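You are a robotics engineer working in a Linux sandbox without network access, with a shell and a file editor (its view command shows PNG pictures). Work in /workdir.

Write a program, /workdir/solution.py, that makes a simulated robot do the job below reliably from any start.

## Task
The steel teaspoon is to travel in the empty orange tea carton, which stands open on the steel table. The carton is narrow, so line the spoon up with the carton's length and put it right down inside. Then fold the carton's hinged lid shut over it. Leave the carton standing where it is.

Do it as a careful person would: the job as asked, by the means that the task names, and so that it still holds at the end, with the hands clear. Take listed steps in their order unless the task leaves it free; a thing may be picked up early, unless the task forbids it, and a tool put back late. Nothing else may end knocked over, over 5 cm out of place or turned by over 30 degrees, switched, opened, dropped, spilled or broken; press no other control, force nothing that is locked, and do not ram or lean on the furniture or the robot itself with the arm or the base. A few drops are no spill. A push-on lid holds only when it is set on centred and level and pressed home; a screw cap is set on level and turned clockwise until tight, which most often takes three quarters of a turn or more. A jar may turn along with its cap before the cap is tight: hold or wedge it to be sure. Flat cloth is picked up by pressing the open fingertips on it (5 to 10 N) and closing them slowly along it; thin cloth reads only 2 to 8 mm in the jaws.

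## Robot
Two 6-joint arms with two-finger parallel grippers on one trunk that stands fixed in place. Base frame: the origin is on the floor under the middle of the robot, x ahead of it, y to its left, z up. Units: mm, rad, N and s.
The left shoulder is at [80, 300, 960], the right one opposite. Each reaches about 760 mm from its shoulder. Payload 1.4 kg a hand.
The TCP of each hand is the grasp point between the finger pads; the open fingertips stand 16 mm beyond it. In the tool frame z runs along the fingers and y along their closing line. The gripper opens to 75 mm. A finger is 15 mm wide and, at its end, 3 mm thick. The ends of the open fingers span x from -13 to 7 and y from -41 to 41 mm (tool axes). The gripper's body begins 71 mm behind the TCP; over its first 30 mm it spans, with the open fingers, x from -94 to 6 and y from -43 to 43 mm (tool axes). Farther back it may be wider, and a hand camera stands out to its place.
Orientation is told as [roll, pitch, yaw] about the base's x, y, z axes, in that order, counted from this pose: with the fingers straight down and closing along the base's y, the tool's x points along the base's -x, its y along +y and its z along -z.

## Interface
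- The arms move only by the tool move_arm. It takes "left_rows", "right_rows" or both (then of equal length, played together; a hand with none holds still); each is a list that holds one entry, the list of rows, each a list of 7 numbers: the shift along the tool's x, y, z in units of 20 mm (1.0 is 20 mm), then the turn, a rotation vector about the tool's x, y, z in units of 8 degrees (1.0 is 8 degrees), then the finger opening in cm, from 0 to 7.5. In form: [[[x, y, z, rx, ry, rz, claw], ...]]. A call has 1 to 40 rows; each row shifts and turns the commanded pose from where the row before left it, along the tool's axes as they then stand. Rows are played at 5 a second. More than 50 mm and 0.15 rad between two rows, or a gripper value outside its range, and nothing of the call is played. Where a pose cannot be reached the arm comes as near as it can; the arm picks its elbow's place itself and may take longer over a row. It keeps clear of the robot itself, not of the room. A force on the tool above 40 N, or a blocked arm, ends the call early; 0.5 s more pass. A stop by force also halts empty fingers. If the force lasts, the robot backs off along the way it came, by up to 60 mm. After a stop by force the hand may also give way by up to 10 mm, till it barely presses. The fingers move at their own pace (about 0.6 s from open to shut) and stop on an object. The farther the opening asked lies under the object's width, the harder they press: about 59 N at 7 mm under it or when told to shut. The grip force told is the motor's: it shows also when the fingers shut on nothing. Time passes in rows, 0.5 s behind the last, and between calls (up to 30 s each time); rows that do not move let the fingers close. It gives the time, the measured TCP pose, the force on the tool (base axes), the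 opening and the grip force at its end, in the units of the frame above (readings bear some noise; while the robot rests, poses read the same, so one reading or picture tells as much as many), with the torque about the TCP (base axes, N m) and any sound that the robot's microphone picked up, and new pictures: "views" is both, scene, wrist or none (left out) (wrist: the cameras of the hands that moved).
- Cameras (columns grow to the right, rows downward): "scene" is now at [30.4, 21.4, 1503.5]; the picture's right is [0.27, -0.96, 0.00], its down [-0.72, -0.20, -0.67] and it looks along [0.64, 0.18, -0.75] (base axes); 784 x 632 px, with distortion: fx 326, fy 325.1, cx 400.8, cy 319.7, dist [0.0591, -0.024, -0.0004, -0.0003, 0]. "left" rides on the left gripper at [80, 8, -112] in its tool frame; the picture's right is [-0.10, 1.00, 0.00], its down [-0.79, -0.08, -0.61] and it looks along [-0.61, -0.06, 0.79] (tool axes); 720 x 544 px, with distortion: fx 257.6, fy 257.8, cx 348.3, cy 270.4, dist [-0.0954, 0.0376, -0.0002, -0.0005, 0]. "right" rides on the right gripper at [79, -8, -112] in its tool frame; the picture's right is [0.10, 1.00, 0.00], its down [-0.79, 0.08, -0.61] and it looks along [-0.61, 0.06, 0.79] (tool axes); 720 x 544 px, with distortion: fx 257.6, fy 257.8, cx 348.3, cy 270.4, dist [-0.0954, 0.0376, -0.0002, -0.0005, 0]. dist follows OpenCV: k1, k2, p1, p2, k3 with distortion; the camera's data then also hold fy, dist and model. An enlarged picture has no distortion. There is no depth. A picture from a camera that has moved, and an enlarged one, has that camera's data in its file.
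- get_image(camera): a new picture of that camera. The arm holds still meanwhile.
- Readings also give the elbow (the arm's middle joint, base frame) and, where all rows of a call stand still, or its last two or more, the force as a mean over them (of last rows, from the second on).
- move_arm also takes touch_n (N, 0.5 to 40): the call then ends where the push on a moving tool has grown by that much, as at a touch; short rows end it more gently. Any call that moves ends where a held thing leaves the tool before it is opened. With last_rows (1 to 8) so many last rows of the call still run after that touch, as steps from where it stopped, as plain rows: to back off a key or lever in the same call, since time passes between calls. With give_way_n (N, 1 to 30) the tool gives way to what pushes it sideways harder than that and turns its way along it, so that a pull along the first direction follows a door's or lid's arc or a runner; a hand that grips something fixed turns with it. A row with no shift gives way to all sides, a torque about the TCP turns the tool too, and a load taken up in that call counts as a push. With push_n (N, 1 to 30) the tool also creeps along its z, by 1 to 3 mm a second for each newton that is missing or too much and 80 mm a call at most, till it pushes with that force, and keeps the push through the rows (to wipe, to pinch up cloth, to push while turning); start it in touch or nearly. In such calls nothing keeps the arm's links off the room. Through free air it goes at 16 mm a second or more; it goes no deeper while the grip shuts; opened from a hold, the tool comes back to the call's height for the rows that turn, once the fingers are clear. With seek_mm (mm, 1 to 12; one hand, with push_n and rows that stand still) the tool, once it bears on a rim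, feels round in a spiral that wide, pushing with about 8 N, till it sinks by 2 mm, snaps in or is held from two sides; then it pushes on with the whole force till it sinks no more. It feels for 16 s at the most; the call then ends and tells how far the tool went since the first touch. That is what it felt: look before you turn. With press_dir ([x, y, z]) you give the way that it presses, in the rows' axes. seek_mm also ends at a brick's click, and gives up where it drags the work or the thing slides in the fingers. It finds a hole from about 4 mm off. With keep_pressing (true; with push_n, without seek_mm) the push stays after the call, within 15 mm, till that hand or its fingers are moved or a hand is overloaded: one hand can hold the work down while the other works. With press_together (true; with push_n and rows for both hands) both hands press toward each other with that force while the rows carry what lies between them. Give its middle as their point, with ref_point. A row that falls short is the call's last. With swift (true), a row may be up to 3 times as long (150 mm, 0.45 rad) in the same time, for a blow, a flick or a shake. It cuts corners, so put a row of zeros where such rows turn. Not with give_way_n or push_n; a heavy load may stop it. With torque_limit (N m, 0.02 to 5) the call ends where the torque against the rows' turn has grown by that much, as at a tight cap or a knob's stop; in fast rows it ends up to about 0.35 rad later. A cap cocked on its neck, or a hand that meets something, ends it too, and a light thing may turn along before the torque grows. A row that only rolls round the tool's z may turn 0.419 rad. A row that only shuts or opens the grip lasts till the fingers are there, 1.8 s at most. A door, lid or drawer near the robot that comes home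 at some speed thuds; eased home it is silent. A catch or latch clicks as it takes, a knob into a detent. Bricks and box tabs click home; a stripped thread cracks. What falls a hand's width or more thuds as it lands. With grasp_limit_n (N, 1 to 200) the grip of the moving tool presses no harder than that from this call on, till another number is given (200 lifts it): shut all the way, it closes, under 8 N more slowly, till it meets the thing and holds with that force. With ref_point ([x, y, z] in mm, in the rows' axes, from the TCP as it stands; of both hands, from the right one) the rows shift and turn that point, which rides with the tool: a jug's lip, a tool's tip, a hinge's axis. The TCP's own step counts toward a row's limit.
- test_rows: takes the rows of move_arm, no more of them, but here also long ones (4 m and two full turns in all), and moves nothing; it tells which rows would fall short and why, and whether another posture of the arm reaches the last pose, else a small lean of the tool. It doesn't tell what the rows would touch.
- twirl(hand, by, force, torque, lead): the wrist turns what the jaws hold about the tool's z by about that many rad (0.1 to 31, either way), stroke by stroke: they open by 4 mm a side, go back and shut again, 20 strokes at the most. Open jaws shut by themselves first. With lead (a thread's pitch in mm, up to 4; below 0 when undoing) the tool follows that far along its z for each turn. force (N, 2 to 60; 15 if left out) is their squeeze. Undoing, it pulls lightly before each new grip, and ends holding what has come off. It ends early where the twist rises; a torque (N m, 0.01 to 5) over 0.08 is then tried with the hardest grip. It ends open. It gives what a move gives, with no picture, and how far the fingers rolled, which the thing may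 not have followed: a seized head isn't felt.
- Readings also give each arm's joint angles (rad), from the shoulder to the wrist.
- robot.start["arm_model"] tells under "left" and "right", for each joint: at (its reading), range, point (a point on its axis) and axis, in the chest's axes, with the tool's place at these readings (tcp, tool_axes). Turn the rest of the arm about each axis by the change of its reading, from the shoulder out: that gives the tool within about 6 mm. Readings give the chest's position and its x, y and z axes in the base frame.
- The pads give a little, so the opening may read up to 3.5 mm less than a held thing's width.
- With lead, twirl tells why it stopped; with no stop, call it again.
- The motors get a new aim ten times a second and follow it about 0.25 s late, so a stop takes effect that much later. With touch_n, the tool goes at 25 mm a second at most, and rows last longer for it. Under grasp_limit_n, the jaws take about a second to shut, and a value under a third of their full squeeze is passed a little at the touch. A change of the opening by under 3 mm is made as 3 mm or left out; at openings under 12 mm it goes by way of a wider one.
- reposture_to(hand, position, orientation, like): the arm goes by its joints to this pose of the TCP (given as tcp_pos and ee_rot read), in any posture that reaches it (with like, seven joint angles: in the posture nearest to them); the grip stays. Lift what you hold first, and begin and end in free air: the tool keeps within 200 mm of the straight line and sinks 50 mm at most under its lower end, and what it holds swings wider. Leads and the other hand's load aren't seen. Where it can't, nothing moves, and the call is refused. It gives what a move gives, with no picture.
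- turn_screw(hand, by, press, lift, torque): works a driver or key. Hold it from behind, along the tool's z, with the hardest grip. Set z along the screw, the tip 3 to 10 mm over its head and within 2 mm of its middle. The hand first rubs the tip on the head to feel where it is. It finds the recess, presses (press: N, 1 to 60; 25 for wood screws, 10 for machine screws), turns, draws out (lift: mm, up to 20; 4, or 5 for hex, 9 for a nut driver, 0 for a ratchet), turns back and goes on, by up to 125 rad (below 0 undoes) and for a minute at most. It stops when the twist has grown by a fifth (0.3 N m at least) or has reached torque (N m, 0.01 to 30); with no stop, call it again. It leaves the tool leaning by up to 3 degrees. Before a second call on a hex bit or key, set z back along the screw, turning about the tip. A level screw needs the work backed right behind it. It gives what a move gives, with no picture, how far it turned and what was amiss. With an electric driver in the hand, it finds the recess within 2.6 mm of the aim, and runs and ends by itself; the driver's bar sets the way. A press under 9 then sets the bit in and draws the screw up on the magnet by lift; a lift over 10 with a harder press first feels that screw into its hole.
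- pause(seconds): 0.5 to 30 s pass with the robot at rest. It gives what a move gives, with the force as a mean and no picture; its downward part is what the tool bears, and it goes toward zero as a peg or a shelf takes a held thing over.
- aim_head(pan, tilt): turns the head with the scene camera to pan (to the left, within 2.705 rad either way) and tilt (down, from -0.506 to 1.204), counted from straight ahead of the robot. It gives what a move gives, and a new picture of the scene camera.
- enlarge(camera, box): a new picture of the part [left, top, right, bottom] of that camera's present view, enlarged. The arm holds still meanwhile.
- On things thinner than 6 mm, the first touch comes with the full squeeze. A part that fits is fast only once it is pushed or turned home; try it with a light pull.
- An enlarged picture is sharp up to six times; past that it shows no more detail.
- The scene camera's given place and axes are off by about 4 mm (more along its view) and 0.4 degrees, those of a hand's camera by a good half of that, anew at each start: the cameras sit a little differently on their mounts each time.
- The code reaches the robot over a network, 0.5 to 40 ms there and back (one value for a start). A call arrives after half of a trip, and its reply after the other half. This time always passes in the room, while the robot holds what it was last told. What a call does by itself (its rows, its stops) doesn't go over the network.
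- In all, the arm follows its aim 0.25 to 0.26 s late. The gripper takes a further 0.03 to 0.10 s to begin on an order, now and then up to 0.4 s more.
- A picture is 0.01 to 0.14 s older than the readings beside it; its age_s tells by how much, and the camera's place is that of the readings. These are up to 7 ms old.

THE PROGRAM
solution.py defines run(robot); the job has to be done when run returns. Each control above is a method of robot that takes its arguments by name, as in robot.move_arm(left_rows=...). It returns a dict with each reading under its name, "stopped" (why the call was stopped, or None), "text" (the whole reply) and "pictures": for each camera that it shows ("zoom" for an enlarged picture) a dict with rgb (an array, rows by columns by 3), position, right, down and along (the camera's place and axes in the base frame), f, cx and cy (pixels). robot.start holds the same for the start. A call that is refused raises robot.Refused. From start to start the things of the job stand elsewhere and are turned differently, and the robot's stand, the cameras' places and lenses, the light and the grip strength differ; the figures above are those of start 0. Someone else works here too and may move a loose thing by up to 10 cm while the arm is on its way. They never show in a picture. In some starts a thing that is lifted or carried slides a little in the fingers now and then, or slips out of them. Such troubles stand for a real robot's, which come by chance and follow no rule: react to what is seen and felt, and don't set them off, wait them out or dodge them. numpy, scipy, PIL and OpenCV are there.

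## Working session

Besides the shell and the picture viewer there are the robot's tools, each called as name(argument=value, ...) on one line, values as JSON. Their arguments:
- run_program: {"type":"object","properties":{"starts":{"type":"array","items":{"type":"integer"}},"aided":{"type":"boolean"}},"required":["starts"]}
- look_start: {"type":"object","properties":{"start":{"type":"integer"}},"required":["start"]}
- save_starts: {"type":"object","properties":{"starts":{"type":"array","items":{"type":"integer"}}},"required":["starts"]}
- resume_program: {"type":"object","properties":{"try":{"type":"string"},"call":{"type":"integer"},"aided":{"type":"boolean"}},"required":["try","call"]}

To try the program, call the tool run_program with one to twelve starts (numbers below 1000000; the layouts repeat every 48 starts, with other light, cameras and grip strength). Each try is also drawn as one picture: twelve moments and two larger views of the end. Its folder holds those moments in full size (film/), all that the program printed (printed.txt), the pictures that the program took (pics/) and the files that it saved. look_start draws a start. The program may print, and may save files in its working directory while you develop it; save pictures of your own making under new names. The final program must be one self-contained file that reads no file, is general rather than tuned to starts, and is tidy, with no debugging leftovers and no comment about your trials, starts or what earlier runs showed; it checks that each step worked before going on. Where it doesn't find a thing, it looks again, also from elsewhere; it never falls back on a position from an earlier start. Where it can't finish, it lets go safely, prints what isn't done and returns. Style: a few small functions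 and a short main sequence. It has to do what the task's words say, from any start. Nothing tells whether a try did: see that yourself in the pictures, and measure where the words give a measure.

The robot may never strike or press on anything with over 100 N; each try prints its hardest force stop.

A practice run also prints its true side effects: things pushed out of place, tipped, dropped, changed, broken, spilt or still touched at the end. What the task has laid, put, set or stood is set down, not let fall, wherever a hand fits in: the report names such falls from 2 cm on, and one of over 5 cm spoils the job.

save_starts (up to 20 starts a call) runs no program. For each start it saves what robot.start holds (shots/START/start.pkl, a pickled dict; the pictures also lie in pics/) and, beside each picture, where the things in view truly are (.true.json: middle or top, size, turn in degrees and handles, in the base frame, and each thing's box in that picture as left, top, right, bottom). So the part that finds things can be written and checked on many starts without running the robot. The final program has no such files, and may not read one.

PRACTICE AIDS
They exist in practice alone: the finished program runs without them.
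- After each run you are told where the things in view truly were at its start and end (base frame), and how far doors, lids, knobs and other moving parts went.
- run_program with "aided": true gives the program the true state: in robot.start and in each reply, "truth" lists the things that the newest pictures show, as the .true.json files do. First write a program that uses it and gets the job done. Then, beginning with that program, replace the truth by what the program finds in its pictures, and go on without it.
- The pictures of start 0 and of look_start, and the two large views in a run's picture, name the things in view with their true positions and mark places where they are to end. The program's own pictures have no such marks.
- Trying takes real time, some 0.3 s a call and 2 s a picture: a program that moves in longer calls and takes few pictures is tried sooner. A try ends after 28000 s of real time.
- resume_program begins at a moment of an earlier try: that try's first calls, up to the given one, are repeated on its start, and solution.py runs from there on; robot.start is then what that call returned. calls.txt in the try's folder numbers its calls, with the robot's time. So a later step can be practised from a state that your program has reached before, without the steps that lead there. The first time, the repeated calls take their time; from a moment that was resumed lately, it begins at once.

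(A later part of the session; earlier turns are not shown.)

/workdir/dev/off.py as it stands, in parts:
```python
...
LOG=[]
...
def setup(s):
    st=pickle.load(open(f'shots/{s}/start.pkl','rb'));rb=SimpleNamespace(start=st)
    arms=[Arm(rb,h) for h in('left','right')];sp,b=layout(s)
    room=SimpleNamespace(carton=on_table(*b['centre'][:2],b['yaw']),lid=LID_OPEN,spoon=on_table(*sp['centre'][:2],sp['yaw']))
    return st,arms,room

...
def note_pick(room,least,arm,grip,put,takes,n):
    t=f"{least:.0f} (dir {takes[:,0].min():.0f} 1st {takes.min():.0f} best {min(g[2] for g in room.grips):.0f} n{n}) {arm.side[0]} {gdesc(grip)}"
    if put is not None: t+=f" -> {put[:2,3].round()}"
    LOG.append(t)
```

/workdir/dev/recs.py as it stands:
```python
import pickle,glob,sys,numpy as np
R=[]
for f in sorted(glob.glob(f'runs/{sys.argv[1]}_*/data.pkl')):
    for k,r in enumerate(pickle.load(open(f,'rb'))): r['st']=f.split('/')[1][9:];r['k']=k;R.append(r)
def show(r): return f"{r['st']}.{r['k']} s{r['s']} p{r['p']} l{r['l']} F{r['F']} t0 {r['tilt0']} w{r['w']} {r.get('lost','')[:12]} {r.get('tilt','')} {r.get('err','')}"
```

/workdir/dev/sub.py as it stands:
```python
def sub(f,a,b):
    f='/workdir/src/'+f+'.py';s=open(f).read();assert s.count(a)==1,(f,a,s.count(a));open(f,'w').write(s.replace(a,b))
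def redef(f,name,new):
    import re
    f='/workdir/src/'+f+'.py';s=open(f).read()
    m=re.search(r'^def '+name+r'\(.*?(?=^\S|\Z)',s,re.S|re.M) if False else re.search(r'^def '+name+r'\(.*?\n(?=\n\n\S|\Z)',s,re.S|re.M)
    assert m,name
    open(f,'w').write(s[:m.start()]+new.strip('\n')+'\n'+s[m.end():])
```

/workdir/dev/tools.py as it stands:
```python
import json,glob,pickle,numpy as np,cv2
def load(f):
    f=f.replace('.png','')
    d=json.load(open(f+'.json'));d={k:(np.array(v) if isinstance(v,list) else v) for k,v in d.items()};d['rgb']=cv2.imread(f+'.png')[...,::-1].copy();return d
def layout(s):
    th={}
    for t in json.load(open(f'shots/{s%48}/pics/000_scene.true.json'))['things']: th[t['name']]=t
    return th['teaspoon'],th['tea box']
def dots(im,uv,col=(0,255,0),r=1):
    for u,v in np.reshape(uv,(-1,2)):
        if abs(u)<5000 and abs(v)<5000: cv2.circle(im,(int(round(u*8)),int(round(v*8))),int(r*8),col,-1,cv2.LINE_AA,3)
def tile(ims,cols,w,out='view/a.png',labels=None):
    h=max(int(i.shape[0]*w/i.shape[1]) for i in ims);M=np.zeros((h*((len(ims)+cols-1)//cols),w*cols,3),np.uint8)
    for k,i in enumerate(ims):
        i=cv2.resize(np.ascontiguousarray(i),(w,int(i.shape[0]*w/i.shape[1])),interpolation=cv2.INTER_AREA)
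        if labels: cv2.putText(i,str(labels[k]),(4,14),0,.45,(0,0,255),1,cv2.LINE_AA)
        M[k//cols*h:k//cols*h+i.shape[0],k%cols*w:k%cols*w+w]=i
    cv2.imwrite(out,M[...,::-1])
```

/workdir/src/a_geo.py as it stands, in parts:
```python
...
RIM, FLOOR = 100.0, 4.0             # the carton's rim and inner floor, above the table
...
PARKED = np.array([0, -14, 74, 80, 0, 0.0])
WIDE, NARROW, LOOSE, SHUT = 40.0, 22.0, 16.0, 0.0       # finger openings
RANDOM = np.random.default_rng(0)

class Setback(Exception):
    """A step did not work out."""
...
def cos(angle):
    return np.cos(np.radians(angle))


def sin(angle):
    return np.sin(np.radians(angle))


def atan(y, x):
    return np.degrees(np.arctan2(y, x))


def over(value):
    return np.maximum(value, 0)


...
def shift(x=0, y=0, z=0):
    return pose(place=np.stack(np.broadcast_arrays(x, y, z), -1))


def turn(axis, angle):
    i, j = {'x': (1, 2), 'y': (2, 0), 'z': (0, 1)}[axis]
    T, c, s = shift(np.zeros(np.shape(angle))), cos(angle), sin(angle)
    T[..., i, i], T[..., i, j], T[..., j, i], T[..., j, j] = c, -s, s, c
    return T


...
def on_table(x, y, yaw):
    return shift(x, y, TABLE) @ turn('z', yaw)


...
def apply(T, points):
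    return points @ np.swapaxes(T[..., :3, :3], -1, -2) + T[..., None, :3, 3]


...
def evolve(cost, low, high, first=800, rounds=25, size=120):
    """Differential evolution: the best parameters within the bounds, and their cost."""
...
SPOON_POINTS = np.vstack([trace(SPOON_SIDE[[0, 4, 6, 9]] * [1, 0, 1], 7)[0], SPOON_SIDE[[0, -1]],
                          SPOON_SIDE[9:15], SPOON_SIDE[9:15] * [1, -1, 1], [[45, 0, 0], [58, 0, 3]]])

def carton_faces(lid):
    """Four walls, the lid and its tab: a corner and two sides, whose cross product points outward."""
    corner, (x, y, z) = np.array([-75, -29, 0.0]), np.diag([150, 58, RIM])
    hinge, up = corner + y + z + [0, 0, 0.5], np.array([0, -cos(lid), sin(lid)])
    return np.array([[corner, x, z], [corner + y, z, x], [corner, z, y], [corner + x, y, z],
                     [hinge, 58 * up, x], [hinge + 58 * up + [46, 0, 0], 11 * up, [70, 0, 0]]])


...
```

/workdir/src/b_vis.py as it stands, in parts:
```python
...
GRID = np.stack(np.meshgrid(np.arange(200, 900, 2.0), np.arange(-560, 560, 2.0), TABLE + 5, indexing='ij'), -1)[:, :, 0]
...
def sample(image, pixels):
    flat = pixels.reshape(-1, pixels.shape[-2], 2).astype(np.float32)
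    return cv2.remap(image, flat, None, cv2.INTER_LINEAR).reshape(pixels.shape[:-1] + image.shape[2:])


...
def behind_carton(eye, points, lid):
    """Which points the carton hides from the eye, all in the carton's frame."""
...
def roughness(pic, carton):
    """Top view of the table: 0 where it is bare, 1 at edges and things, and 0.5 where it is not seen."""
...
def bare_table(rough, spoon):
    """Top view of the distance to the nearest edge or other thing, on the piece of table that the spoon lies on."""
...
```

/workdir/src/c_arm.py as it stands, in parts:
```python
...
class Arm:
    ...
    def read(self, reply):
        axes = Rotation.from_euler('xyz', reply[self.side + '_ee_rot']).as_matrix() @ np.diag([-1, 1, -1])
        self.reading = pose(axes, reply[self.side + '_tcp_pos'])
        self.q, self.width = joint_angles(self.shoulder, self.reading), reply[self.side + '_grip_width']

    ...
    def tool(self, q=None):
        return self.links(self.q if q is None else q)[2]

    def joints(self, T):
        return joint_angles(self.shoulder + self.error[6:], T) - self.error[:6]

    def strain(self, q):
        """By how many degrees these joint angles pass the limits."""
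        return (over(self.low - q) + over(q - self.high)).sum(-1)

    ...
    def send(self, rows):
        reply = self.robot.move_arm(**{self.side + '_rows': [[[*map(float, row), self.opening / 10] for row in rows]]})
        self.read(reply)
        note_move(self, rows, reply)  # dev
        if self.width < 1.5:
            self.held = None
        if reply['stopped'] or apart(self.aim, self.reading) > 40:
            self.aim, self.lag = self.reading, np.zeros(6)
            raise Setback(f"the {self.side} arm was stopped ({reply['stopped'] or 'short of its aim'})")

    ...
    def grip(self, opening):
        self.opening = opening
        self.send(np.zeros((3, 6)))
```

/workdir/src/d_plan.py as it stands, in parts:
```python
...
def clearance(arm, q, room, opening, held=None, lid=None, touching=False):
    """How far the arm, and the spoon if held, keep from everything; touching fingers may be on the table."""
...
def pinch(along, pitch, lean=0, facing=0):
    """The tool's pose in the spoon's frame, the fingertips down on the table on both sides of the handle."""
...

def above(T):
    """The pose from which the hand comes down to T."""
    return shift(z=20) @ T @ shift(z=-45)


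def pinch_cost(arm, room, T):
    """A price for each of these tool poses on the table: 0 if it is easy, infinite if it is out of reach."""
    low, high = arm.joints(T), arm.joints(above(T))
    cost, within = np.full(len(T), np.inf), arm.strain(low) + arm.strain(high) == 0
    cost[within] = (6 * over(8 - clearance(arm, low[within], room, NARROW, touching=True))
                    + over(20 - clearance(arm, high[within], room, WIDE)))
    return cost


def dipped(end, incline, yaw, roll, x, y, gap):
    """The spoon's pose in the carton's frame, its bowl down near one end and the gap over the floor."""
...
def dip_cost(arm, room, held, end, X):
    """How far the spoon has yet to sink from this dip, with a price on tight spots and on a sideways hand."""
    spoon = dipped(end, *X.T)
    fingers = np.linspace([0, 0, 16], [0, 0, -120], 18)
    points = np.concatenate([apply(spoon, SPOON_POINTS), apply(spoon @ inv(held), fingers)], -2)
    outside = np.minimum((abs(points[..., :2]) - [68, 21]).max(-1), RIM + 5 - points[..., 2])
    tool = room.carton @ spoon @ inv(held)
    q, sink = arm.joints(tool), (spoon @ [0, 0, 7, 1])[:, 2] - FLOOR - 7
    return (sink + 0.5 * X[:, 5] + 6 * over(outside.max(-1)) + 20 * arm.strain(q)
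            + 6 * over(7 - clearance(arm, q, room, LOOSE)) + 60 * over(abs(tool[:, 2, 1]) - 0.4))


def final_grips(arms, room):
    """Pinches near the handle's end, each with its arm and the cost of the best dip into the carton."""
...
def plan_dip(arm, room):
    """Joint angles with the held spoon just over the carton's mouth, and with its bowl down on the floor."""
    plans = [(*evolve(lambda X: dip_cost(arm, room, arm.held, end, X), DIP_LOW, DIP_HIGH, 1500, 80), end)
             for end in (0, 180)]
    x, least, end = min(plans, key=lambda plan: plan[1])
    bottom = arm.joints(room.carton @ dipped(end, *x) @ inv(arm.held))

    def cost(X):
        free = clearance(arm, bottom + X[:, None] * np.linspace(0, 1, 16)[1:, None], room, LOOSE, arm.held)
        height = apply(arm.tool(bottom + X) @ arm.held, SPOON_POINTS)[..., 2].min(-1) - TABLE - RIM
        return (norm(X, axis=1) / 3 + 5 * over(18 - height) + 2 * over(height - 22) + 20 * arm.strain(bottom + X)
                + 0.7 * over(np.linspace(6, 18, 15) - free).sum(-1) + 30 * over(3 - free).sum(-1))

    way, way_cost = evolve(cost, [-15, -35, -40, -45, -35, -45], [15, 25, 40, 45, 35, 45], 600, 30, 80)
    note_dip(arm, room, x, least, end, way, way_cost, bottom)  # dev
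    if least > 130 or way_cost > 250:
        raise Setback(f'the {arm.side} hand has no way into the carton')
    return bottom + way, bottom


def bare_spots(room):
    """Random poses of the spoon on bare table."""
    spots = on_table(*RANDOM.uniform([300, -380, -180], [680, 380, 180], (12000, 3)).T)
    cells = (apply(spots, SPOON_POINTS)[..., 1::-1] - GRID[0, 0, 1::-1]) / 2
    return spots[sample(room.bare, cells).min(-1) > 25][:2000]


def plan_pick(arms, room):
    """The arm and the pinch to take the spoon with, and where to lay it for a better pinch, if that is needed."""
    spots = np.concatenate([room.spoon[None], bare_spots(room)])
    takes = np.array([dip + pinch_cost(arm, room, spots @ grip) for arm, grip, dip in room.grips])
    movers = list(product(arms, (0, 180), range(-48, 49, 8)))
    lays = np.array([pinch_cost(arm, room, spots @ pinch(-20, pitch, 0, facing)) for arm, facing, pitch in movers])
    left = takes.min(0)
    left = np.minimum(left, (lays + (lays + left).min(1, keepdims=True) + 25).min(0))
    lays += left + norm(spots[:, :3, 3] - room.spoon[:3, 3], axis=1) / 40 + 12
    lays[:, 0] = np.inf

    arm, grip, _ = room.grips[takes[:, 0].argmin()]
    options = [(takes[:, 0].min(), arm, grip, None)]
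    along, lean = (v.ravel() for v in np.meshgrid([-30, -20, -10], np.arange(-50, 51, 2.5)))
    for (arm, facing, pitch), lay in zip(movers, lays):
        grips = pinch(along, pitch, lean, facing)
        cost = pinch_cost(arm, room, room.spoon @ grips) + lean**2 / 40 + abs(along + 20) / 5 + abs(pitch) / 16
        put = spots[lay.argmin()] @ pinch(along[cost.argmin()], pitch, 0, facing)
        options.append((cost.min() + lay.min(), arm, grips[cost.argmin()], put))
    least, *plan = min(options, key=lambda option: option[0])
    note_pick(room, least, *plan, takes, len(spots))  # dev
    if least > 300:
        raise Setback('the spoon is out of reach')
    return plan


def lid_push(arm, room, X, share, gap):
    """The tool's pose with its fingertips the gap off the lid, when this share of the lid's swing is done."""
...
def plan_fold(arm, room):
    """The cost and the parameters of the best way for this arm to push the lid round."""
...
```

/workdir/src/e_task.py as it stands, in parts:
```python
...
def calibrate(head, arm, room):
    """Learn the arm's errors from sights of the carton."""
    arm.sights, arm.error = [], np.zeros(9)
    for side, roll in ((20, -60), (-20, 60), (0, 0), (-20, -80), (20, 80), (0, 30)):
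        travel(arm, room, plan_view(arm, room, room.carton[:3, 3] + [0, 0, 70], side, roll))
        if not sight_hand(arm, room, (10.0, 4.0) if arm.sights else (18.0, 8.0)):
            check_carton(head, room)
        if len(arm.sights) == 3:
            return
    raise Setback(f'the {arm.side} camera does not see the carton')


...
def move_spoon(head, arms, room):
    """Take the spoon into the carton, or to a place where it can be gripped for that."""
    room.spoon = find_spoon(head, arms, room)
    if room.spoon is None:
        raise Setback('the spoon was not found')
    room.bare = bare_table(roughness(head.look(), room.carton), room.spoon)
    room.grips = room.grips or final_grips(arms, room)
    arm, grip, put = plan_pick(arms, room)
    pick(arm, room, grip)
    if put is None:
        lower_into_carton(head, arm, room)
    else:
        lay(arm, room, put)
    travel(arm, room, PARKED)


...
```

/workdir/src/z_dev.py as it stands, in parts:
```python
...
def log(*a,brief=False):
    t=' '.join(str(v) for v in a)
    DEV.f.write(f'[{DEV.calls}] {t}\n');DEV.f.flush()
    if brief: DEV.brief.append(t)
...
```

```bash
cd /workdir && python - 017 <<'EOF'
exec(open('dev/recs.py').read())
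exec(open('dev/off.py').read())
st,arms,room=setup(19);arm=arms[1];room.spoon=on_table(463,-150,-80)
for p in(-24,0,24,40):
    T=(room.spoon@pinch(-45,p))[None];print(p,pinch_cost(arm,room,T),arm.joints(T).round(),arm.joints(above(T)).round())
for r in R:
    if r['st'] in('36',): print(show(r))
EOF
grep -B7 "REC" runs/017_start36/log.txt | sed -n '25,42p' | cut -c1-150; grep -h REC runs/017_start1[47]/log.txt | grep -o "'lost.*"; grep -h "stopped in" runs/017_start{21,36}/log.txt | grep ' mv' | cut -c1-125
```

```text
-24 [inf] [[ 39.  61.  35.  97.  21. -59.]] [[ 41.  65.  -5. 114.  20. -57.]]
0 [inf] [[ 32.  44.  58.  79.  -0. -68.]] [[ 32.  50.  32.  98.  -0. -68.]]
24 [inf] [[ 22.  36.  70.  69. -23. -76.]] [[ 20.  37.  55.  84. -24. -79.]]
40 [0.] [[ 16.  34.  76.  65. -40. -82.]] [[ 12.  35.  63.  81. -40. -88.]]
36.0 s-45 p24 l0 F200 t0 0 w[7.4, 7.4, 7.4, 7.4]  6 [0.6, 3.2, -0.9]
36.1 s0 p24 l0 F25 t0 5 w[5.6, 5.6, 5.6, 5.6]  5 [0.9, 3.0, 2.8]
36.2 s-58 p40 l0 F12 t0 5 w[8.1, 8.1, 8.1, 8.1]  5 [-0.4, 1.8, 4.6]
36.3 s-20 p24 l0 F25 t0 0 w[6.5, 6.5]  held thing   
36.4 s0 p24 l0 F12 t0 13 w[5.6]  held thing   
36.5 s-20 p40 l0 F12 t0 5 w[6.7]  held thing   
36.6 s0 p24 l0 F25 t0 0 w[5.4, 5.4, 5.4, 5.4]  1 [-0.8, 2.6, 3.3]
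36.7 s-58 p40 l0 F200 t0 0 w[7.9, 7.9, 7.9, 7.9]  5 [0.9, 2.5, -1.3]
36.8 s-58 p24 l0 F25 t0 0 w[7.9, 8.1, 8.1, 8.1]  1 [-0.9, 3.1, 1.1]
36.9 s0 p40 l0 F12 t0 0 w[5.6, 5.6, 5.6, 5.6]  1 [-0.5, 2.2, 3.3]
36.10 s-20 p24 l0 F12 t0 0 w[6.5, 6.5, 6.5, 6.5]  4 [-3.2, 2.2, 0.8]
36.11 s0 p24 l0 F200 t0 0 w[5.0, 5.0, 5.0, 5.0]  1 [-1.3, 2.6, 2.7]
36.12 s-58 p24 l0 F200 t0 0 w[7.9, 7.9, 7.9, 7.9]  7 [-1.5, 3.7, -5.6]
36.13 s-45 p24 l0 F25 t0 0 w[7.6]  held thing   
36.14 s-58 p40 l0 F200 t0 5 w[7.9]  held thing   
36.15 s-58 p24 l0 F12 t0 0 w[8.5]  held thing   
36.16 s-20 p24 l0 F25 t0 0 w[6.7, 6.7, 6.7, 6.7]  0 [-0.4, 2.5, 3.9]
36.17 s-20 p24 l0 F200 t0 0 w[6.3]  held thing   
36.18 s-58 p40 l0 F200 t0 5 w[7.9, 7.9, 7.9, 7.9]  7 [-0.0, 2.5, 0.4]
36.19 s-35 p24 l0 F25 t0 5 w[7.0, 7.0, 7.0, 7.0]  4 [0.0, 2.4, 0.8]
36.20 s0 p40 l0 F12 t0 5 w[5.8, 5.8, 5.8, 5.8]  2 [-0.3, 1.9, 1.5]
36.21 s-20 p40 l0 F200 t0 0 w[6.1, 6.1, 5.9, 5.9]  4 [0.1, 1.4, 1.2]
36.22 s-20 p24 l0 F12 t0 0 w[6.5, 6.5, 6.5, 6.5]  1 [1.1, 2.2, 2.4]
36.23 s-35 p40 l0 F25 t0 0 w[7.0]  held thing   
36.24 s-35 p24 l0 F25 t0 5 w[7.2]  held thing   
36.25 s-58 p40 l0 F12 t0 13 w[8.3, 1.6]  held thing   
36.26 s-45 p24 l0 F200 t0 18 w[7.0]  held thing   
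36.27 s-58 p24 l0 F12 t0 176 w[8.8, 8.8, 8.8, 8.8]  177 [-0.1, 2.1, 4.2]
36.28 s0 p24 l0 F12 t0 176 w[5.8, 5.8, 5.8, 5.8]  177 [-1.9, 0.5, 3.9]
36.29 s0 p40 l0 F25 t0 176 w[5.4, 5.4, 5.4, 5.4]  177 [-0.8, 2.2, 4.0]
[93]    mv r 10 [475.0, -128.0, 971.0] miss [-0.8, 0.7, -8.3] 0.9 F [-0.0, 1.0, -3.0] w 22.1  
[93] REC {'s': np.int64(-58), 'p': np.int64(40), 'l': 0, 'F': np.int64(12), 'f': 0, 'tilt0': 5, 'w': [8.1, 8.1, 8.1, 8.1], 'force': 25.5, 'true_s': -6
--
[100]    mv r 4 [474.0, -133.0, 922.0] miss [0.0, -0.6, 1.3] 0.2 F [0.0, -1.0, 2.0] w 22.1  
[101]    mv r 2 [474.0, -133.0, 918.0] miss [0.4, -0.2, 0.4] 0.1 F [0.0, -1.0, 2.0] w 22.1  
[102]    mv r 2 [474.0, -133.0, 918.0] miss [0.5, -0.2, 3.3] 0.1 F [2.0, 0.0, 4.0] w 22.1  
[102] touch 6 [0.4, -0.3, -2.7] tool axes [1.1, -0.5, 2.4, -0.0, -0.1, 0.0]
[104]    mv r 10 [462.0, -145.0, 977.0] miss [-0.1, 1.9, -9.6] 1.4 F [-0.0, 1.0, -2.0] w 6.5  
[105]    mv r 18 [455.0, -145.0, 992.0] miss [-6.4, 0.5, 15.0] 12.4 F [1.0, 0.0, -0.0] w 0.0 stopped in row 4 (right hand): the held thing left the to
[105] STOP stopped in row 4 (right hand): the held thing left the tool; the commanded pose is now the measured one
[105] REC {'s': np.int64(-20), 'p': np.int64(24), 'l': 0, 'F': np.int64(25), 'f': 0, 'tilt0': 0, 'w': [6.5, 6.5], 'force': 27.1, 'true_s': -24.6927583
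--
[111]    mv r 3 [491.0, -125.0, 931.0] miss [-0.5, 0.2, 0.2] 0.2 F [2.0, 0.0, 2.0] w 22.0  
[112]    mv r 4 [492.0, -124.0, 924.0] miss [-0.1, 0.2, 2.6] 0.3 F [0.0, -1.0, 2.0] w 22.0  
[113]    mv r 2 [492.0, -124.0, 919.0] miss [-0.9, -0.1, 0.9] 0.3 F [1.0, -1.0, 2.0] w 22.0  
[114]    mv r 2 [492.0, -124.0, 918.0] miss [-0.3, 0.3, 3.2] 0.2 F [3.0, 0.0, 4.0] w 22.0  
[114] touch 6 [-0.3, 0.3, -2.7] tool axes [1.0, 0.4, 2.6, -0.0, -0.2, 0.1]
[116]    mv r 10 [482.0, -139.0, 979.0] miss [-2.2, 0.8, -8.1] 1.3 F [0.0, -1.0, 0.0] w 0.0 stopped in row 10 (right hand): the held thing left the to
'lost': 'close'}
'lost': 'the '}
'lost': ' held thing left the tool; the'}
'lost': 'the '}
'lost': 'close'}
'lost': ' held thing left the tool; the'}
'lost': 'the '}
'lost': ' held thing left the tool; the'}
'lost': 'the '}
'lost': 'the '}
'lost': 'the '}
[37]    mv r 10 [476.0, -226.0, 964.0] miss [3.2, 5.8, -24.7] 1.4 F [1.0, 0.0, -0.0] w 0.0 stopped in row 8 (right hand): the
[140]    mv r 18 [485.0, -167.0, 1001.0] miss [7.9, 0.8, 27.0] 15.9 F [0.0, 0.0, 0.0] w 0.0 stopped in row 4 (right hand): th
[198]    mv r 10 [487.0, -146.0, 981.0] miss [0.9, 0.9, -7.7] 0.8 F [-1.0, -0.0, 1.0] w 0.0 stopped in row 10 (right hand): t
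[233]    mv r 10 [480.0, -134.0, 949.0] miss [9.7, 12.4, -31.9] 1.1 F [-0.0, 0.0, -0.0] w 0.0 stopped in row 7 (right hand): 
[268]    mv r 10 [512.0, -153.0, 949.0] miss [11.4, -2.0, -38.9] 1.0 F [1.0, -1.0, 0.0] w 0.0 stopped in row 6 (right hand): 
[325]    mv r 10 [454.0, -147.0, 982.0] miss [-0.3, 1.6, -6.5] 1.1 F [-0.0, 0.0, -1.0] w 0.0 stopped in row 10 (right hand): 
[501]    mv r 10 [450.0, -171.0, 962.0] miss [3.7, 5.8, -19.0] 1.3 F [0.0, -0.0, 0.0] w 0.0 stopped in row 8 (right hand): th
[535]    mv r 10 [474.0, -124.0, 957.0] miss [2.5, 9.8, -23.9] 1.3 F [0.0, -0.0, -0.0] w 0.0 stopped in row 8 (right hand): t
[105]    mv r 18 [455.0, -145.0, 992.0] miss [-6.4, 0.5, 15.0] 12.4 F [1.0, 0.0, -0.0] w 0.0 stopped in row 4 (right hand): t
[116]    mv r 10 [482.0, -139.0, 979.0] miss [-2.2, 0.8, -8.1] 1.3 F [0.0, -1.0, 0.0] w 0.0 stopped in row 10 (right hand): t
[127]    mv r 10 [484.0, -117.0, 949.0] miss [4.1, 12.3, -30.0] 1.2 F [0.0, 0.0, 0.0] w 0.0 stopped in row 7 (right hand): th
[310]    mv r 10 [482.0, -136.0, 975.0] miss [-0.2, -0.2, -11.0] 1.3 F [0.0, 0.0, 0.0] w 0.0 stopped in row 10 (right hand): 
[322]    mv r 10 [475.0, -135.0, 971.0] miss [-1.7, -0.1, -7.5] 0.8 F [0.0, 1.0, -2.0] w 0.0 stopped in row 10 (right hand): 
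[334]    mv r 10 [484.0, -126.0, 933.0] miss [10.3, 10.1, -53.5] 1.1 F [0.0, 0.0, 1.0] w 0.0 stopped in row 5 (right hand): t
[371]    mv r 10 [476.0, -156.0, 946.0] miss [11.6, -3.5, -40.5] 1.1 F [-0.0, -1.0, 0.0] w 0.0 stopped in row 6 (right hand):
[505]    mv r 10 [472.0, -148.0, 956.0] miss [11.0, 2.1, -21.6] 0.9 F [0.0, 0.0, -0.0] w 0.0 stopped in row 7 (right hand): t
[517]    mv r 10 [471.0, -153.0, 976.0] miss [1.1, -1.5, -10.6] 1.1 F [1.0, 0.0, 0.0] w 0.4 stopped in row 9 (right hand): th
[530]    mv r 18 [479.0, -162.0, 990.0] miss [0.7, -3.0, 18.9] 16.7 F [-0.0, -1.0, 0.0] w 0.0 stopped in row 12 (right hand):
[542]    mv r 10 [478.0, -151.0, 940.0] miss [11.3, 5.5, -46.6] 1.0 F [-1.0, 0.0, -0.0] w 0.0 stopped in row 5 (right hand): 
```

```bash
cd /workdir && python - <<'EOF'
import re,glob
for f in sorted(glob.glob('runs/017_*/log.txt')):
    L=open(f).read().split('\n');last=None
    for i,l in enumerate(L):
        if ' touch ' in l and last is None: last=i
        if 'REC' in l:
            if "'close'" in l and last: 
                print(f[9:16],re.sub(r"np.int64|'",'',l)[:150]);print('\n'.join(x[:100] for x in L[last-3:last+1]))
            last=None
EOF
```

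```text
start1/ [26] REC {s: (0), p: (24), l: 0, F: (200), f: 0, tilt0: 0, w: [0.0, 0.0], force: 40.1, true_s: -7.911881804238372, lost: close}
[22]    mv r 4 [443.0, -9.0, 922.0] miss [0.0, 0.7, 1.3] 0.3 F [-1.0, 0.0, 2.0] w 22.0  
[23]    mv r 2 [443.0, -9.0, 920.0] miss [0.1, 0.5, 2.0] 0.4 F [2.0, 2.0, 4.0] w 22.0  
[24]    mv r 2 [443.0, -9.0, 920.0] miss [0.1, 0.5, 5.0] 0.4 F [4.0, 5.0, 6.0] w 22.0  
[24] touch 6 [0.1, 0.5, -1.0] tool axes [0.1, 0.5, 1.0, -0.2, -0.2, 0.2]
start1/ [155] REC {s: (-45), p: (40), l: 0, F: (25), f: 0, tilt0: 13, w: [0.9, 0.9], force: 51.7, true_s: -54.80576924683089, lost: close}
[151]    mv r 4 [480.0, -124.0, 920.0] miss [-1.0, -0.4, -0.5] 0.3 F [-0.0, 0.0, 2.0] w 21.7  
[152]    mv r 2 [481.0, -124.0, 919.0] miss [-0.2, -0.1, 1.5] 0.3 F [1.0, -0.0, 1.0] w 21.7  
[153]    mv r 2 [481.0, -123.0, 918.0] miss [-0.1, -0.0, 3.8] 0.4 F [1.0, -2.0, 4.0] w 21.7  
[153] touch 6 [-0.0, -0.0, -2.2] tool axes [1.5, 0.0, 1.7, -0.2, -0.4, -0.0]
start1/ [166] REC {s: (-20), p: (24), l: 0, F: (200), f: 0, tilt0: 87, w: [0.0, 0.0], force: 39.8, true_s: -26.09323319753316, lost: close}
[162]    mv r 4 [453.0, -159.0, 922.0] miss [0.2, -0.5, 1.0] 0.0 F [-0.0, -1.0, 1.0] w 22.0  
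[163]    mv r 2 [453.0, -159.0, 919.0] miss [0.1, -0.4, 1.3] 0.0 F [-0.0, -0.0, 2.0] w 22.0  
[164]    mv r 2 [453.0, -159.0, 919.0] miss [0.2, -0.4, 4.1] 0.0 F [2.0, -1.0, 4.0] w 22.0  
[164] touch 6 [0.2, -0.4, -1.9] tool axes [0.8, -0.4, 1.7, 0.0, -0.0, 0.0]
start1/ [199] REC {s: (-45), p: (40), l: 0, F: (12), f: 0, tilt0: 0, w: [0.0, 0.0], force: 10.7, true_s: -48.44627966689989, lost: close}
[195]    mv r 3 [484.0, -173.0, 940.0] miss [-0.1, -0.4, 0.3] 0.2 F [0.0, 1.0, -1.0] w 22.6  
[196]    mv r 3 [486.0, -175.0, 934.0] miss [0.8, -0.2, 4.0] 0.4 F [1.0, 1.0, 1.0] w 22.6  
[197]    mv r 5 [487.0, -176.0, 925.0] miss [0.6, -0.2, 4.7] 0.7 F [-0.0, 0.0, 2.0] w 22.6  
[197] touch 0 [0.7, -0.2, 4.7] tool axes [-3.4, 0.4, -3.2, -0.4, -0.3, 0.5]
start14 [70] REC {s: (-45), p: (-24), l: 0, F: (25), f: 0, tilt0: 18, w: [0.0, 0.0], force: 42.4, true_s: -39.929893562504894, lost: close}
[66]    mv r 3 [462.0, -207.0, 931.0] miss [-0.3, 0.5, 0.3] 0.3 F [-0.0, 0.0, 1.0] w 21.6  
[67]    mv r 4 [462.0, -206.0, 921.0] miss [0.2, -0.6, 1.1] 0.3 F [-1.0, -1.0, 2.0] w 21.6  
[68]    mv r 2 [463.0, -206.0, 921.0] miss [0.4, -0.5, 3.7] 0.3 F [1.0, -1.0, 3.0] w 21.6  
[68] touch 3 [0.4, -0.6, 0.7] tool axes [-0.2, 0.5, -0.8, -0.1, -0.1, 0.3]
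start17 [26] REC {s: (-58), p: (-24), l: 0, F: (200), f: (180), tilt0: 0, w: [0.0, 0.0], force: 40.9, true_s: -54.577054189682976, lost: close}
[22]    mv r 4 [526.0, -157.0, 921.0] miss [-0.1, -1.2, 0.4] 0.3 F [-0.0, -0.0, 2.0] w 22.0  
[23]    mv r 2 [527.0, -156.0, 920.0] miss [0.5, -0.4, 1.5] 0.2 F [-0.0, 0.0, 2.0] w 22.0  
[24]    mv r 2 [527.0, -156.0, 919.0] miss [0.6, -0.7, 4.2] 0.2 F [2.0, 0.0, 5.0] w 22.0  
[24] touch 6 [0.6, -0.7, -1.7] tool axes [0.5, -0.9, 1.7, 0.1, -0.1, 0.1]
start19 [428] REC {s: (-58), p: (40), l: 0, F: (12), f: 0, tilt0: 0, w: [0.0, 0.0], force: 29.5, true_s: -60.89759053276106, lost: close}
[424]    mv r 3 [487.0, -189.0, 938.0] miss [-0.7, 0.5, -1.5] 0.5 F [4.0, 4.0, 1.0] w 22.1  
[425]    mv r 3 [488.0, -191.0, 931.0] miss [-0.8, 0.4, 0.9] 0.3 F [3.0, 4.0, 1.0] w 22.1  
[426]    mv r 4 [490.0, -193.0, 923.0] miss [0.2, -0.1, 3.2] 0.2 F [2.0, 4.0, 1.0] w 22.1  
[426] touch 0 [0.2, -0.1, 3.2] tool axes [-2.2, 0.2, -2.3, 0.0, -0.2, 0.1]
start19 [664] REC {s: (-35), p: (24), l: 0, F: (200), f: 0, tilt0: 5, w: [0.0, 0.0], force: 41.2, true_s: -38.44592139523562, lost: close}
[660]    mv r 3 [461.0, -114.0, 940.0] miss [-1.0, 0.7, -1.7] 0.5 F [6.0, 1.0, 1.0] w 22.1  
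[661]    mv r 3 [461.0, -113.0, 931.0] miss [-1.1, 0.9, -0.4] 0.1 F [5.0, -0.0, -0.0] w 22.1  
[662]    mv r 4 [463.0, -112.0, 927.0] miss [0.7, 0.2, 5.9] 0.6 F [2.0, 1.0, 2.0] w 22.1  
[662] touch 0 [0.7, 0.3, 5.8] tool axes [-2.6, -0.7, -5.2, 0.5, -0.2, -0.1]
start21 [26] REC {s: (-35), p: (24), l: 0, F: (200), f: 0, tilt0: 0, w: [0.0, 0.0], force: 44.2, true_s: -40.21094278590767, lost: close}
[22]    mv r 4 [515.0, -135.0, 923.0] miss [0.6, 0.9, 1.6] 0.2 F [0.0, -0.0, 2.0] w 22.0  
[23]    mv r 2 [514.0, -135.0, 920.0] miss [0.5, 1.2, 1.6] 0.2 F [-0.0, -0.0, 2.0] w 22.0  
[24]    mv r 2 [515.0, -135.0, 919.0] miss [0.7, 1.1, 4.4] 0.2 F [3.0, 1.0, 5.0] w 22.0  
[24] touch 6 [0.8, 1.1, -1.6] tool axes [-0.6, 0.0, 2.0, -0.0, -0.2, -0.2]
start21 [279] REC {s: (-35), p: (24), l: 0, F: (25), f: 0, tilt0: 13, w: [6.7, 1.4], force: 47.0, true_s: -39.04963327700366, lost: close}
[275]    mv r 4 [495.0, -156.0, 923.0] miss [-0.5, -0.2, 1.8] 0.2 F [0.0, 1.0, 1.0] w 22.0  
[276]    mv r 2 [495.0, -156.0, 920.0] miss [-0.5, -0.1, 1.7] 0.3 F [0.0, 1.0, 2.0] w 22.0  
[277]    mv r 2 [495.0, -156.0, 920.0] miss [-0.4, -0.1, 4.7] 0.3 F [2.0, 1.0, 4.0] w 22.0  
[277] touch 6 [-0.4, -0.1, -1.4] tool axes [0.9, -0.1, 1.1, 0.0, -0.2, 0.1]
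start21 [290] REC {s: (-35), p: (40), l: 0, F: (12), f: 0, tilt0: 86, w: [0.0, 0.0], force: 43.9, true_s: -41.194890852504514, lost: close}
[286]    mv r 4 [474.0, -165.0, 920.0] miss [0.9, -0.6, 0.0] 0.2 F [-0.0, 0.0, 1.0] w 21.4  
[287]    mv r 2 [474.0, -166.0, 919.0] miss [1.6, -1.3, 2.3] 0.3 F [-0.0, 1.0, 3.0] w 21.4  
[288]    mv r 2 [474.0, -165.0, 919.0] miss [1.5, -0.9, 5.1] 0.3 F [-0.0, 0.0, 6.0] w 21.4  
[288] touch 6 [1.5, -0.8, -1.0] tool axes [-0.6, -0.6, 1.8, -0.0, -0.1, -0.3]
start21 [568] REC {s: (-45), p: (40), l: 0, F: (200), f: 0, tilt0: 13, w: [0.0, 0.0], force: 43.8, true_s: -49.38475692026232, lost: close}
[564]    mv r 3 [485.0, -176.0, 939.0] miss [0.4, -0.7, -0.4] 0.2 F [3.0, 2.0, 1.0] w 21.4  
[565]    mv r 3 [486.0, -176.0, 933.0] miss [0.1, 1.1, 3.0] 0.5 F [3.0, 3.0, 2.0] w 21.4  
[566]    mv r 5 [488.0, -180.0, 924.0] miss [1.0, -1.7, 3.6] 0.5 F [-3.0, -1.0, 1.0] w 21.4  
[566] touch 0 [0.9, -1.7, 3.6] tool axes [-3.8, -0.3, -1.5, -0.1, -0.3, 0.4]
```

```bash
cd /workdir && python - <<'EOF'
exec(open('dev/sub.py').read())
sub('a_geo',"WIDE, NARROW, LOOSE, SHUT = 40.0, 22.0, 16.0, 0.0       # finger openings","WIDE, NARROW, LOOSE, SHUT = 40.0, 22.0, 16.0, 0.0       # finger openings\nHOVER = 65.0")
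sub('a_geo','''def carton_faces(lid):''','''def resting(roll, upturned):
    """The spoon's pose as it lies on something level, from the frame on the surface under it."""
    return shift(z=7 + upturned) @ turn('y', 3.7 * upturned) @ turn('x', roll + 180 * upturned) @ shift(z=-7)


def carton_faces(lid):''')
sub('c_arm','''    def strain(self, q):''','''    def raised(self, q, height):
        """The joint angles with the hand this much higher, lifted from the shoulder."""
        reach = norm(self.tool(q)[..., :2, 3] - self.shoulder[:2], axis=-1) - 20
        return q - np.degrees(height / reach)[..., None] * np.eye(6)[1]

    def strain(self, q):''')
sub('c_arm',"""reply = self.robot.move_arm(**{self.side + '_rows': [[[*map(float, row), self.opening / 10] for row in rows]]})
""","""rows = [[*map(float, row), self.opening / 10] for row in rows]
        reply = self.robot.move_arm(**{self.side + '_rows': [rows]}, grasp_limit_n=25)
""")
sub('c_arm',"""        if self.width < 1.5:
            self.held = None
""","")
sub('c_arm',"self.send(np.zeros((3, 6)))","self.send(np.zeros((7 if opening == SHUT else 3, 6)))")
sub('d_plan','''def above(T):
    """The pose from which the hand comes down to T."""
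    return shift(z=20) @ T @ shift(z=-45)


''','')
redef('d_plan','pinch_cost','''
def pinch_cost(arm, room, T):
    """A price for each of these tool poses on the table: 0 if it is easy, infinite if it is out of reach."""
    q = arm.joints(T)
    cost, within = np.full(len(T), np.inf), arm.strain(q) == 0
    low, middle, high = (clearance(arm, arm.raised(q[within], height), room, opening, touching=True)
                         for height, opening in ((0, NARROW), (HOVER / 2, NARROW), (HOVER, WIDE)))
    cost[within] = 6 * over(8 - np.minimum(low, middle)) + over(20 - high)
    return cost
''')
redef('d_plan','plan_view','''
def plan_view(arm, room, targets, wrist=None, distance=240):
    """The cost and the joint angles of the best view on the targets, with the last two joints about as asked."""
    inside = apply(inv(room.carton), targets)

    def cost(Q):
        eye = arm.tool(Q) @ arm.mount
        x, y, z = np.moveaxis(apply(inv(eye), targets), -1, 0)
        way, local = eye[:, :3, 3] - targets.mean(0), apply(inv(room.carton), eye[:, :3, 3])
        total = ((over(abs(atan(x, z)) - 35) + over(abs(atan(y, z) + 22) - 15)).mean(1)
                 + abs(norm(way, axis=1) - distance) / 10 + over(50 - atan(way[:, 2], norm(way[:, :2], axis=1))) / 3
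                 + over(40 - clearance(arm, Q, room, WIDE)))
        if wrist is None:
            return total + 60 * np.mean([behind_carton(point, local, room.lid) for point in inside], 0)
        off_lid = abs((local[:, 1] - 29) * sin(room.lid) + (local[:, 2] - RIM) * cos(room.lid))
        return total + over(55 - off_lid) + abs(Q[:, 4:] - wrist) @ [0.12, 0.1]

    q, least = evolve(cost, arm.low, arm.high, 2500, 35)
    return least, arm, q
''')
sub('d_plan','''    spoon = dipped(end, *X.T)
''','''    spoon = dipped(end, *X.T, upturned(held))
''')
sub('d_plan',"room.carton @ dipped(end, *x) @ inv(arm.held)","room.carton @ dipped(end, *x, upturned(arm.held)) @ inv(arm.held)")
redef('d_plan','dipped','''
def upturned(held):
    return held[..., 2, 2] > 0


def dipped(end, incline, yaw, roll, x, y, gap, upturned):
    """The spoon's pose in the carton's frame, its bowl down near one end and the gap over the floor."""
    T = (turn('z', end) @ shift(x, y) @ turn('z', yaw) @ turn('y', incline) @ turn('x', roll + 180 * upturned)
         @ shift(-70, 0, -9.5))
    return shift(z=FLOOR + 2 + gap - apply(T, SPOON_POINTS)[..., 2].min(-1)) @ T
''')
redef('d_plan','bare_spots','''
def bare_spots(room):
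    """The spoon's own place, and random ones on bare table."""
    spots = on_table(*RANDOM.uniform([300, -380, -180], [700, 380, 180], (12000, 3)).T)
    cells = (apply(spots, SPOON_POINTS)[..., 1::-1] - GRID[0, 0, 1::-1]) / 2
    return np.concatenate([room.spoon[None], spots[sample(room.bare, cells).min(-1) > 25][:1500]])
''')
redef('d_plan','plan_pick','''
def plan_pick(arms, room):
    """The arm and the pinch to take the spoon with, and where to lay it for a better pinch, if that is needed."""
    spots = bare_spots(room)
    takes = np.array([dip + pinch_cost(arm, room, spots @ grip) for arm, grip, dip in room.grips])
    arm, grip, _ = room.grips[takes[:, 0].argmin()]
    options, movers = [(takes[:, 0].min(), arm, grip, None)], []
    along, lean = (v.ravel() for v in np.meshgrid([-30, -15, 0, 10], np.arange(-50, 51, 2.5)))
    for arm, facing, pitch in product(arms, (0, 180), range(-48, 49, 8)):
        grips = pinch(along, pitch, lean, facing)
        cost = pinch_cost(arm, room, room.spoon @ grips) + lean**2 / 40 + abs(along) / 10 + abs(pitch) / 16
        puts = spots @ pinch(along[cost.argmin()], pitch, 0, facing)
        movers.append((cost.min(), arm, grips[cost.argmin()], puts, pinch_cost(arm, room, puts)))

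    rest, lays = takes.min(0), np.array([mover[-1] for mover in movers])
    rest = np.minimum(rest, (lays + (lays + rest).min(1, keepdims=True) + 35).min(0))
    rest += norm(spots[:, :3, 3] - room.spoon[:3, 3], axis=1) / 40 + 20
    for cost, arm, grip, puts, lay in movers:
        best = 1 + (lay + rest)[1:].argmin()
        options.append((cost + lay[best] + rest[best], arm, grip, puts[best]))
    least, *plan = min(options, key=lambda option: option[0])
    note_pick(room, least, *plan, takes, len(spots))  # dev
    if least > 300:
        raise Setback('the spoon is out of reach')
    return plan
''')
EOF
cat > dev/t_plan.py <<'EOF'
exec(open('dev/off.py').read())
from multiprocessing import Pool
def one(s):
    LOG.clear();t=time.time()
    st,arms,room=setup(s)
    room.bare=bare_table(roughness(st['pictures']['scene'],room.carton),room.spoon)
    room.grips=final_grips(arms,room)
    try: arm,grip,put=plan_pick(arms,room)
    except Exception as e: return f'{s} {e!r} {LOG}'
    for a in arms: plan_fold(a,room)
    return f"{s} {LOG[0]} "+' '.join(l.split('[')[0] for l in LOG[1:])+f'{time.time()-t:.0f}s'
if __name__=='__main__':
    with Pool(2) as p:
        for r in p.imap(one,[int(a) for a in sys.argv[1:]] or range(48)): print(r)
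EOF
OMP_NUM_THREADS=1 python dev/t_plan.py
```

```text
0 79 (dir 88 1st 58 best 58 n1501) r f180 s5 p-16 l0 -> [466. -88.] lfold 1  rfold 1 7s
1 57 (dir 57 1st 57 best 57 n1501) r f0 s-57 p24 l-0 lfold 1  rfold 6 6s
2 41 (dir 41 1st 41 best 41 n1501) r f0 s-58 p-0 l-0 lfold 198  rfold 1 6s
3 86 (dir inf 1st 51 best 51 n1501) r f0 s-10 p48 l-18 -> [ 523. -227.] lfold 1  rfold 1 6s
4 65 (dir 90 1st 44 best 44 n1501) l f180 s5 p-16 l0 -> [459. 103.] lfold 1  rfold 1 6s
5 72 (dir inf 1st 36 best 36 n1501) r f0 s-9 p40 l-0 -> [470. -81.] lfold 43  rfold 3 6s
6 49 (dir 49 1st 46 best 46 n1480) r f0 s-58 p-0 l-0 lfold 1  rfold 1 6s
7 56 (dir 59 1st 34 best 34 n1501) r f180 s0 p-0 l0 -> [401. -52.] lfold 174  rfold 4 6s
8 233 (dir inf 1st 87 best 53 n747) r f180 s10 p-48 l10 -> [591. -86.] lfold 1  rfold 5 5s
9 56 (dir 56 1st 41 best 41 n1501) r f0 s-46 p-8 l-0 lfold 184  rfold 4 5s
10 67 (dir 91 1st 42 best 42 n1501) r f180 s8 p-32 l-2 -> [ 508. -209.] lfold 1  rfold 1 6s
11 82 (dir inf 1st 45 best 44 n1501) r f180 s-26 p-48 l5 -> [460.  57.] lfold 1  rfold 1 6s
12 62 (dir 62 1st 36 best 36 n1501) r f180 s-55 p-32 l0 lfold 1  rfold 1 6s
13 144 (dir inf 1st 53 best 41 n1148) r f180 s7 p-32 l-50 -> [ 582. -239.] lfold 207  rfold 242 6s
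14 59 (dir 59 1st 43 best 43 n1501) l f180 s-55 p-24 l0 lfold 212  rfold 2573 6s
15 63 (dir inf 1st 35 best 35 n1501) r f180 s-7 p24 l0 -> [ 458. -146.] lfold 2  rfold 1 6s
16 71 (dir inf 1st 37 best 37 n1501) r f180 s-27 p-48 l-7 -> [442. 160.] lfold 3  rfold 1 7s
17 82 (dir 644 1st 55 best 55 n1501) r f180 s7 p-24 l-2 -> [443.  -0.] lfold 3  rfold 6 7s
18 57 (dir 76 1st 33 best 33 n1501) r f180 s6 p-24 l8 -> [476.  21.] lfold 1  rfold 215 7s
19 52 (dir 52 1st 39 best 39 n1501) r f0 s-57 p24 l-0 lfold 2  rfold 2 7s
20 45 (dir 45 1st 42 best 42 n1501) r f0 s-54 p-24 l-0 lfold 1  rfold 4 6s
21 78 (dir 81 1st 54 best 54 n1501) r f0 s-4 p8 l-0 -> [416. -68.] lfold 4  rfold 1 6s
22 87 (dir inf 1st 39 best 39 n1501) r f0 s-10 p48 l25 -> [463.  31.] lfold 9  rfold 232 6s
23 63 (dir 315 1st 38 best 38 n1501) r f180 s7 p-24 l0 -> [543. -49.] lfold 28  rfold 2 6s
24 181 (dir inf 1st 39 best 39 n1501) r f0 s-31 p40 l-50 -> [449. -94.] lfold 1  rfold 1 6s
25 70 (dir 119 1st 46 best 46 n1501) l f180 s7 p-24 l0 -> [450.  53.] lfold 2  rfold 1 6s
26 40 (dir 40 1st 35 best 35 n1501) r f0 s-58 p-0 l-0 lfold 1  rfold 231 6s
27 55 (dir 55 1st 51 best 39 n1087) r f0 s-32 p-16 l-0 lfold 23  rfold 1 6s
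28 72 (dir 94 1st 46 best 46 n1501) r f180 s5 p-16 l0 -> [ 521. -160.] lfold 3  rfold 233 6s
29 52 (dir 52 1st 39 best 39 n1501) r f180 s-53 p-32 l0 lfold 245  rfold 8 6s
30 43 (dir 43 1st 43 best 43 n1501) r f0 s-57 p8 l-0 lfold 1  rfold 1 6s
31 49 (dir 49 1st 37 best 37 n1501) r f0 s-55 p8 l-0 lfold 205  rfold 3 6s
32 58 (dir 58 1st 35 best 35 n1501) r f0 s-60 p32 l-0 lfold 203  rfold 1 6s
33 78 (dir inf 1st 42 best 42 n1501) r f180 s0 p-0 l-22 -> [ 500. -146.] lfold 1  rfold 6 6s
34 46 (dir 46 1st 46 best 46 n1501) r f0 s-57 p8 l-0 lfold 1  rfold 1 6s
35 61 (dir 64 1st 34 best 34 n1501) r f180 s0 p-0 l0 -> [ 463. -187.] lfold 1  rfold 1 6s
36 54 (dir 54 1st 38 best 38 n1501) r f0 s-61 p24 l-0 lfold 3  rfold 238 6s
37 75 (dir 119 1st 45 best 45 n1501) r f180 s11 p-48 l0 -> [ 505. -167.] lfold 1  rfold 241 6s
38 46 (dir 46 1st 35 best 35 n1501) l f180 s-52 p-24 l0 lfold 1  rfold 3 6s
39 193 (dir inf 1st 44 best 44 n1501) r f180 s-30 p-48 l-45 -> [485. 107.] lfold 230  rfold 239 6s
40 57 (dir 118 1st 35 best 35 n1501) r f180 s4 p-8 l0 -> [415.   8.] lfold 1  rfold 1 6s
41 92 (dir 92 1st 59 best 43 n1149) r f180 s-50 p-32 l0 lfold 1  rfold 1 6s
42 82 (dir 82 1st 82 best 82 n1501) r f0 s-55 p24 l-0 lfold 1  rfold 2 6s
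43 53 (dir 53 1st 40 best 40 n1501) r f0 s-61 p24 l-0 lfold 1  rfold 55 6s
44 67 (dir 346 1st 37 best 37 n1501) r f0 s-9 p40 l-0 -> [409.  45.] lfold 3  rfold 1 6s
45 62 (dir 62 1st 42 best 42 n988) r f0 s-61 p32 l-0 lfold 223  rfold 249 6s
46 61 (dir 61 1st 46 best 46 n1501) l f180 s-55 p-24 l0 lfold 210  rfold 330 6s
47 85 (dir inf 1st 47 best 47 n1501) r f0 s-3 p48 l17 -> [ 526. -171.] lfold 248  rfold 240 6s
```

```bash
cd /workdir && cat > dev/t_fold.py <<'EOF'
exec(open('dev/off.py').read())
for s in (13,14,39,45,46,47,22,9):
    st,arms,room=setup(s);c=room.carton;out=f"{s} {c[:2,3]} yaw {atan(c[1,0],c[0,0]):.0f}"
    for arm in arms:
        c,_,x=min((plan_fold(arm,room) for _ in range(4)),key=lambda p:p[0])
        out+=f"\n   {arm.side} {c:.0f} {x.round()} "+str([(int(arm.strain(q:=arm.joints(lid_push(arm,room,x,sh,9)))),int(clearance(arm,q,room,0,lid=105*(1-sh)))) for sh in np.linspace(0,1,5)])
    print(out)
EOF
python dev/t_fold.py
```

```text
13 [587. 118.] yaw -91
   left 197 [-55.  44. 114. -14.  62.  31.  40.  29.] [(0, 1), (0, -1), (0, 2), (0, 8), (0, 9)]
   right 68 [ 55.  51.  90. -33. 103.  37.  -3.  -7.] [(0, 2), (0, 1), (0, 4), (0, 8), (0, 8)]
14 [639. 249.] yaw -76
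   left 210 [ -42.   44.  113.  -17. -100.   45.   16.  -13.] [(0, 1), (0, 0), (0, 2), (0, 8), (0, 9)]
   right 2446 [ 55.  39.  90.  18. 109.  10.  -4. -11.] [(32, 39), (21, 37), (0, 0), (0, -3), (0, 7)]
39 [635.  43.] yaw -83
   left 192 [-54.  45. 112. -27.  56.  31.  56.  21.] [(0, 1), (0, -1), (0, 2), (0, 8), (0, 9)]
   right 234 [ -0.  45. 100.  -8. -79.  25.   7.  -1.] [(0, 2), (0, 0), (0, 0), (0, 6), (0, 9)]
45 [610. 122.] yaw -94
   left 188 [-39.  50. 112. -13.  82.  39.  21. -18.] [(0, 1), (0, -1), (0, 3), (0, 8), (0, 8)]
   right 235 [ 29.  46.  96.  11. -70.  26.  -9.  -9.] [(0, 2), (0, 0), (0, 0), (0, 6), (0, 9)]
46 [651. 207.] yaw -112
   left 193 [  4.  52. 114.  11. 102.  33.  -6. -20.] [(0, 1), (0, -1), (0, 2), (0, 8), (0, 7)]
   right 133 [ 55.  38.  90.  -7. 102.  18.   6. -36.] [(0, 1), (0, 0), (0, 2), (0, 7), (0, 9)]
47 [644.  63.] yaw -97
   left 219 [ -42.   52.  106.  -15. -105.   30.   27.   60.] [(0, 2), (0, -2), (0, 2), (0, 8), (0, 7)]
   right 234 [ 45.  48. 100.   2. -45.  37. -17. -43.] [(0, 2), (0, -2), (0, 1), (0, 8), (0, 9)]
22 [573. 191.] yaw -57
   left 6 [ 18.  44. 117.  48. -81.  10.  -6.  33.] [(0, 7), (0, 8), (0, 8), (0, 8), (0, 9)]
   right 229 [  0.  48.  92. -22. -86.  35.   7.   1.] [(0, 2), (0, 2), (0, 0), (0, 5), (0, 9)]
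9 [593. 121.] yaw -124
   left 186 [ 20.  52. 108.  15. -73.  44. -38. -15.] [(0, 1), (0, -1), (0, 2), (0, 8), (0, 9)]
   right 4 [ 25.  44.  92. -35.  17.   5.  -1.  -7.] [(0, 7), (0, 8), (0, 8), (0, 8), (0, 9)]
```

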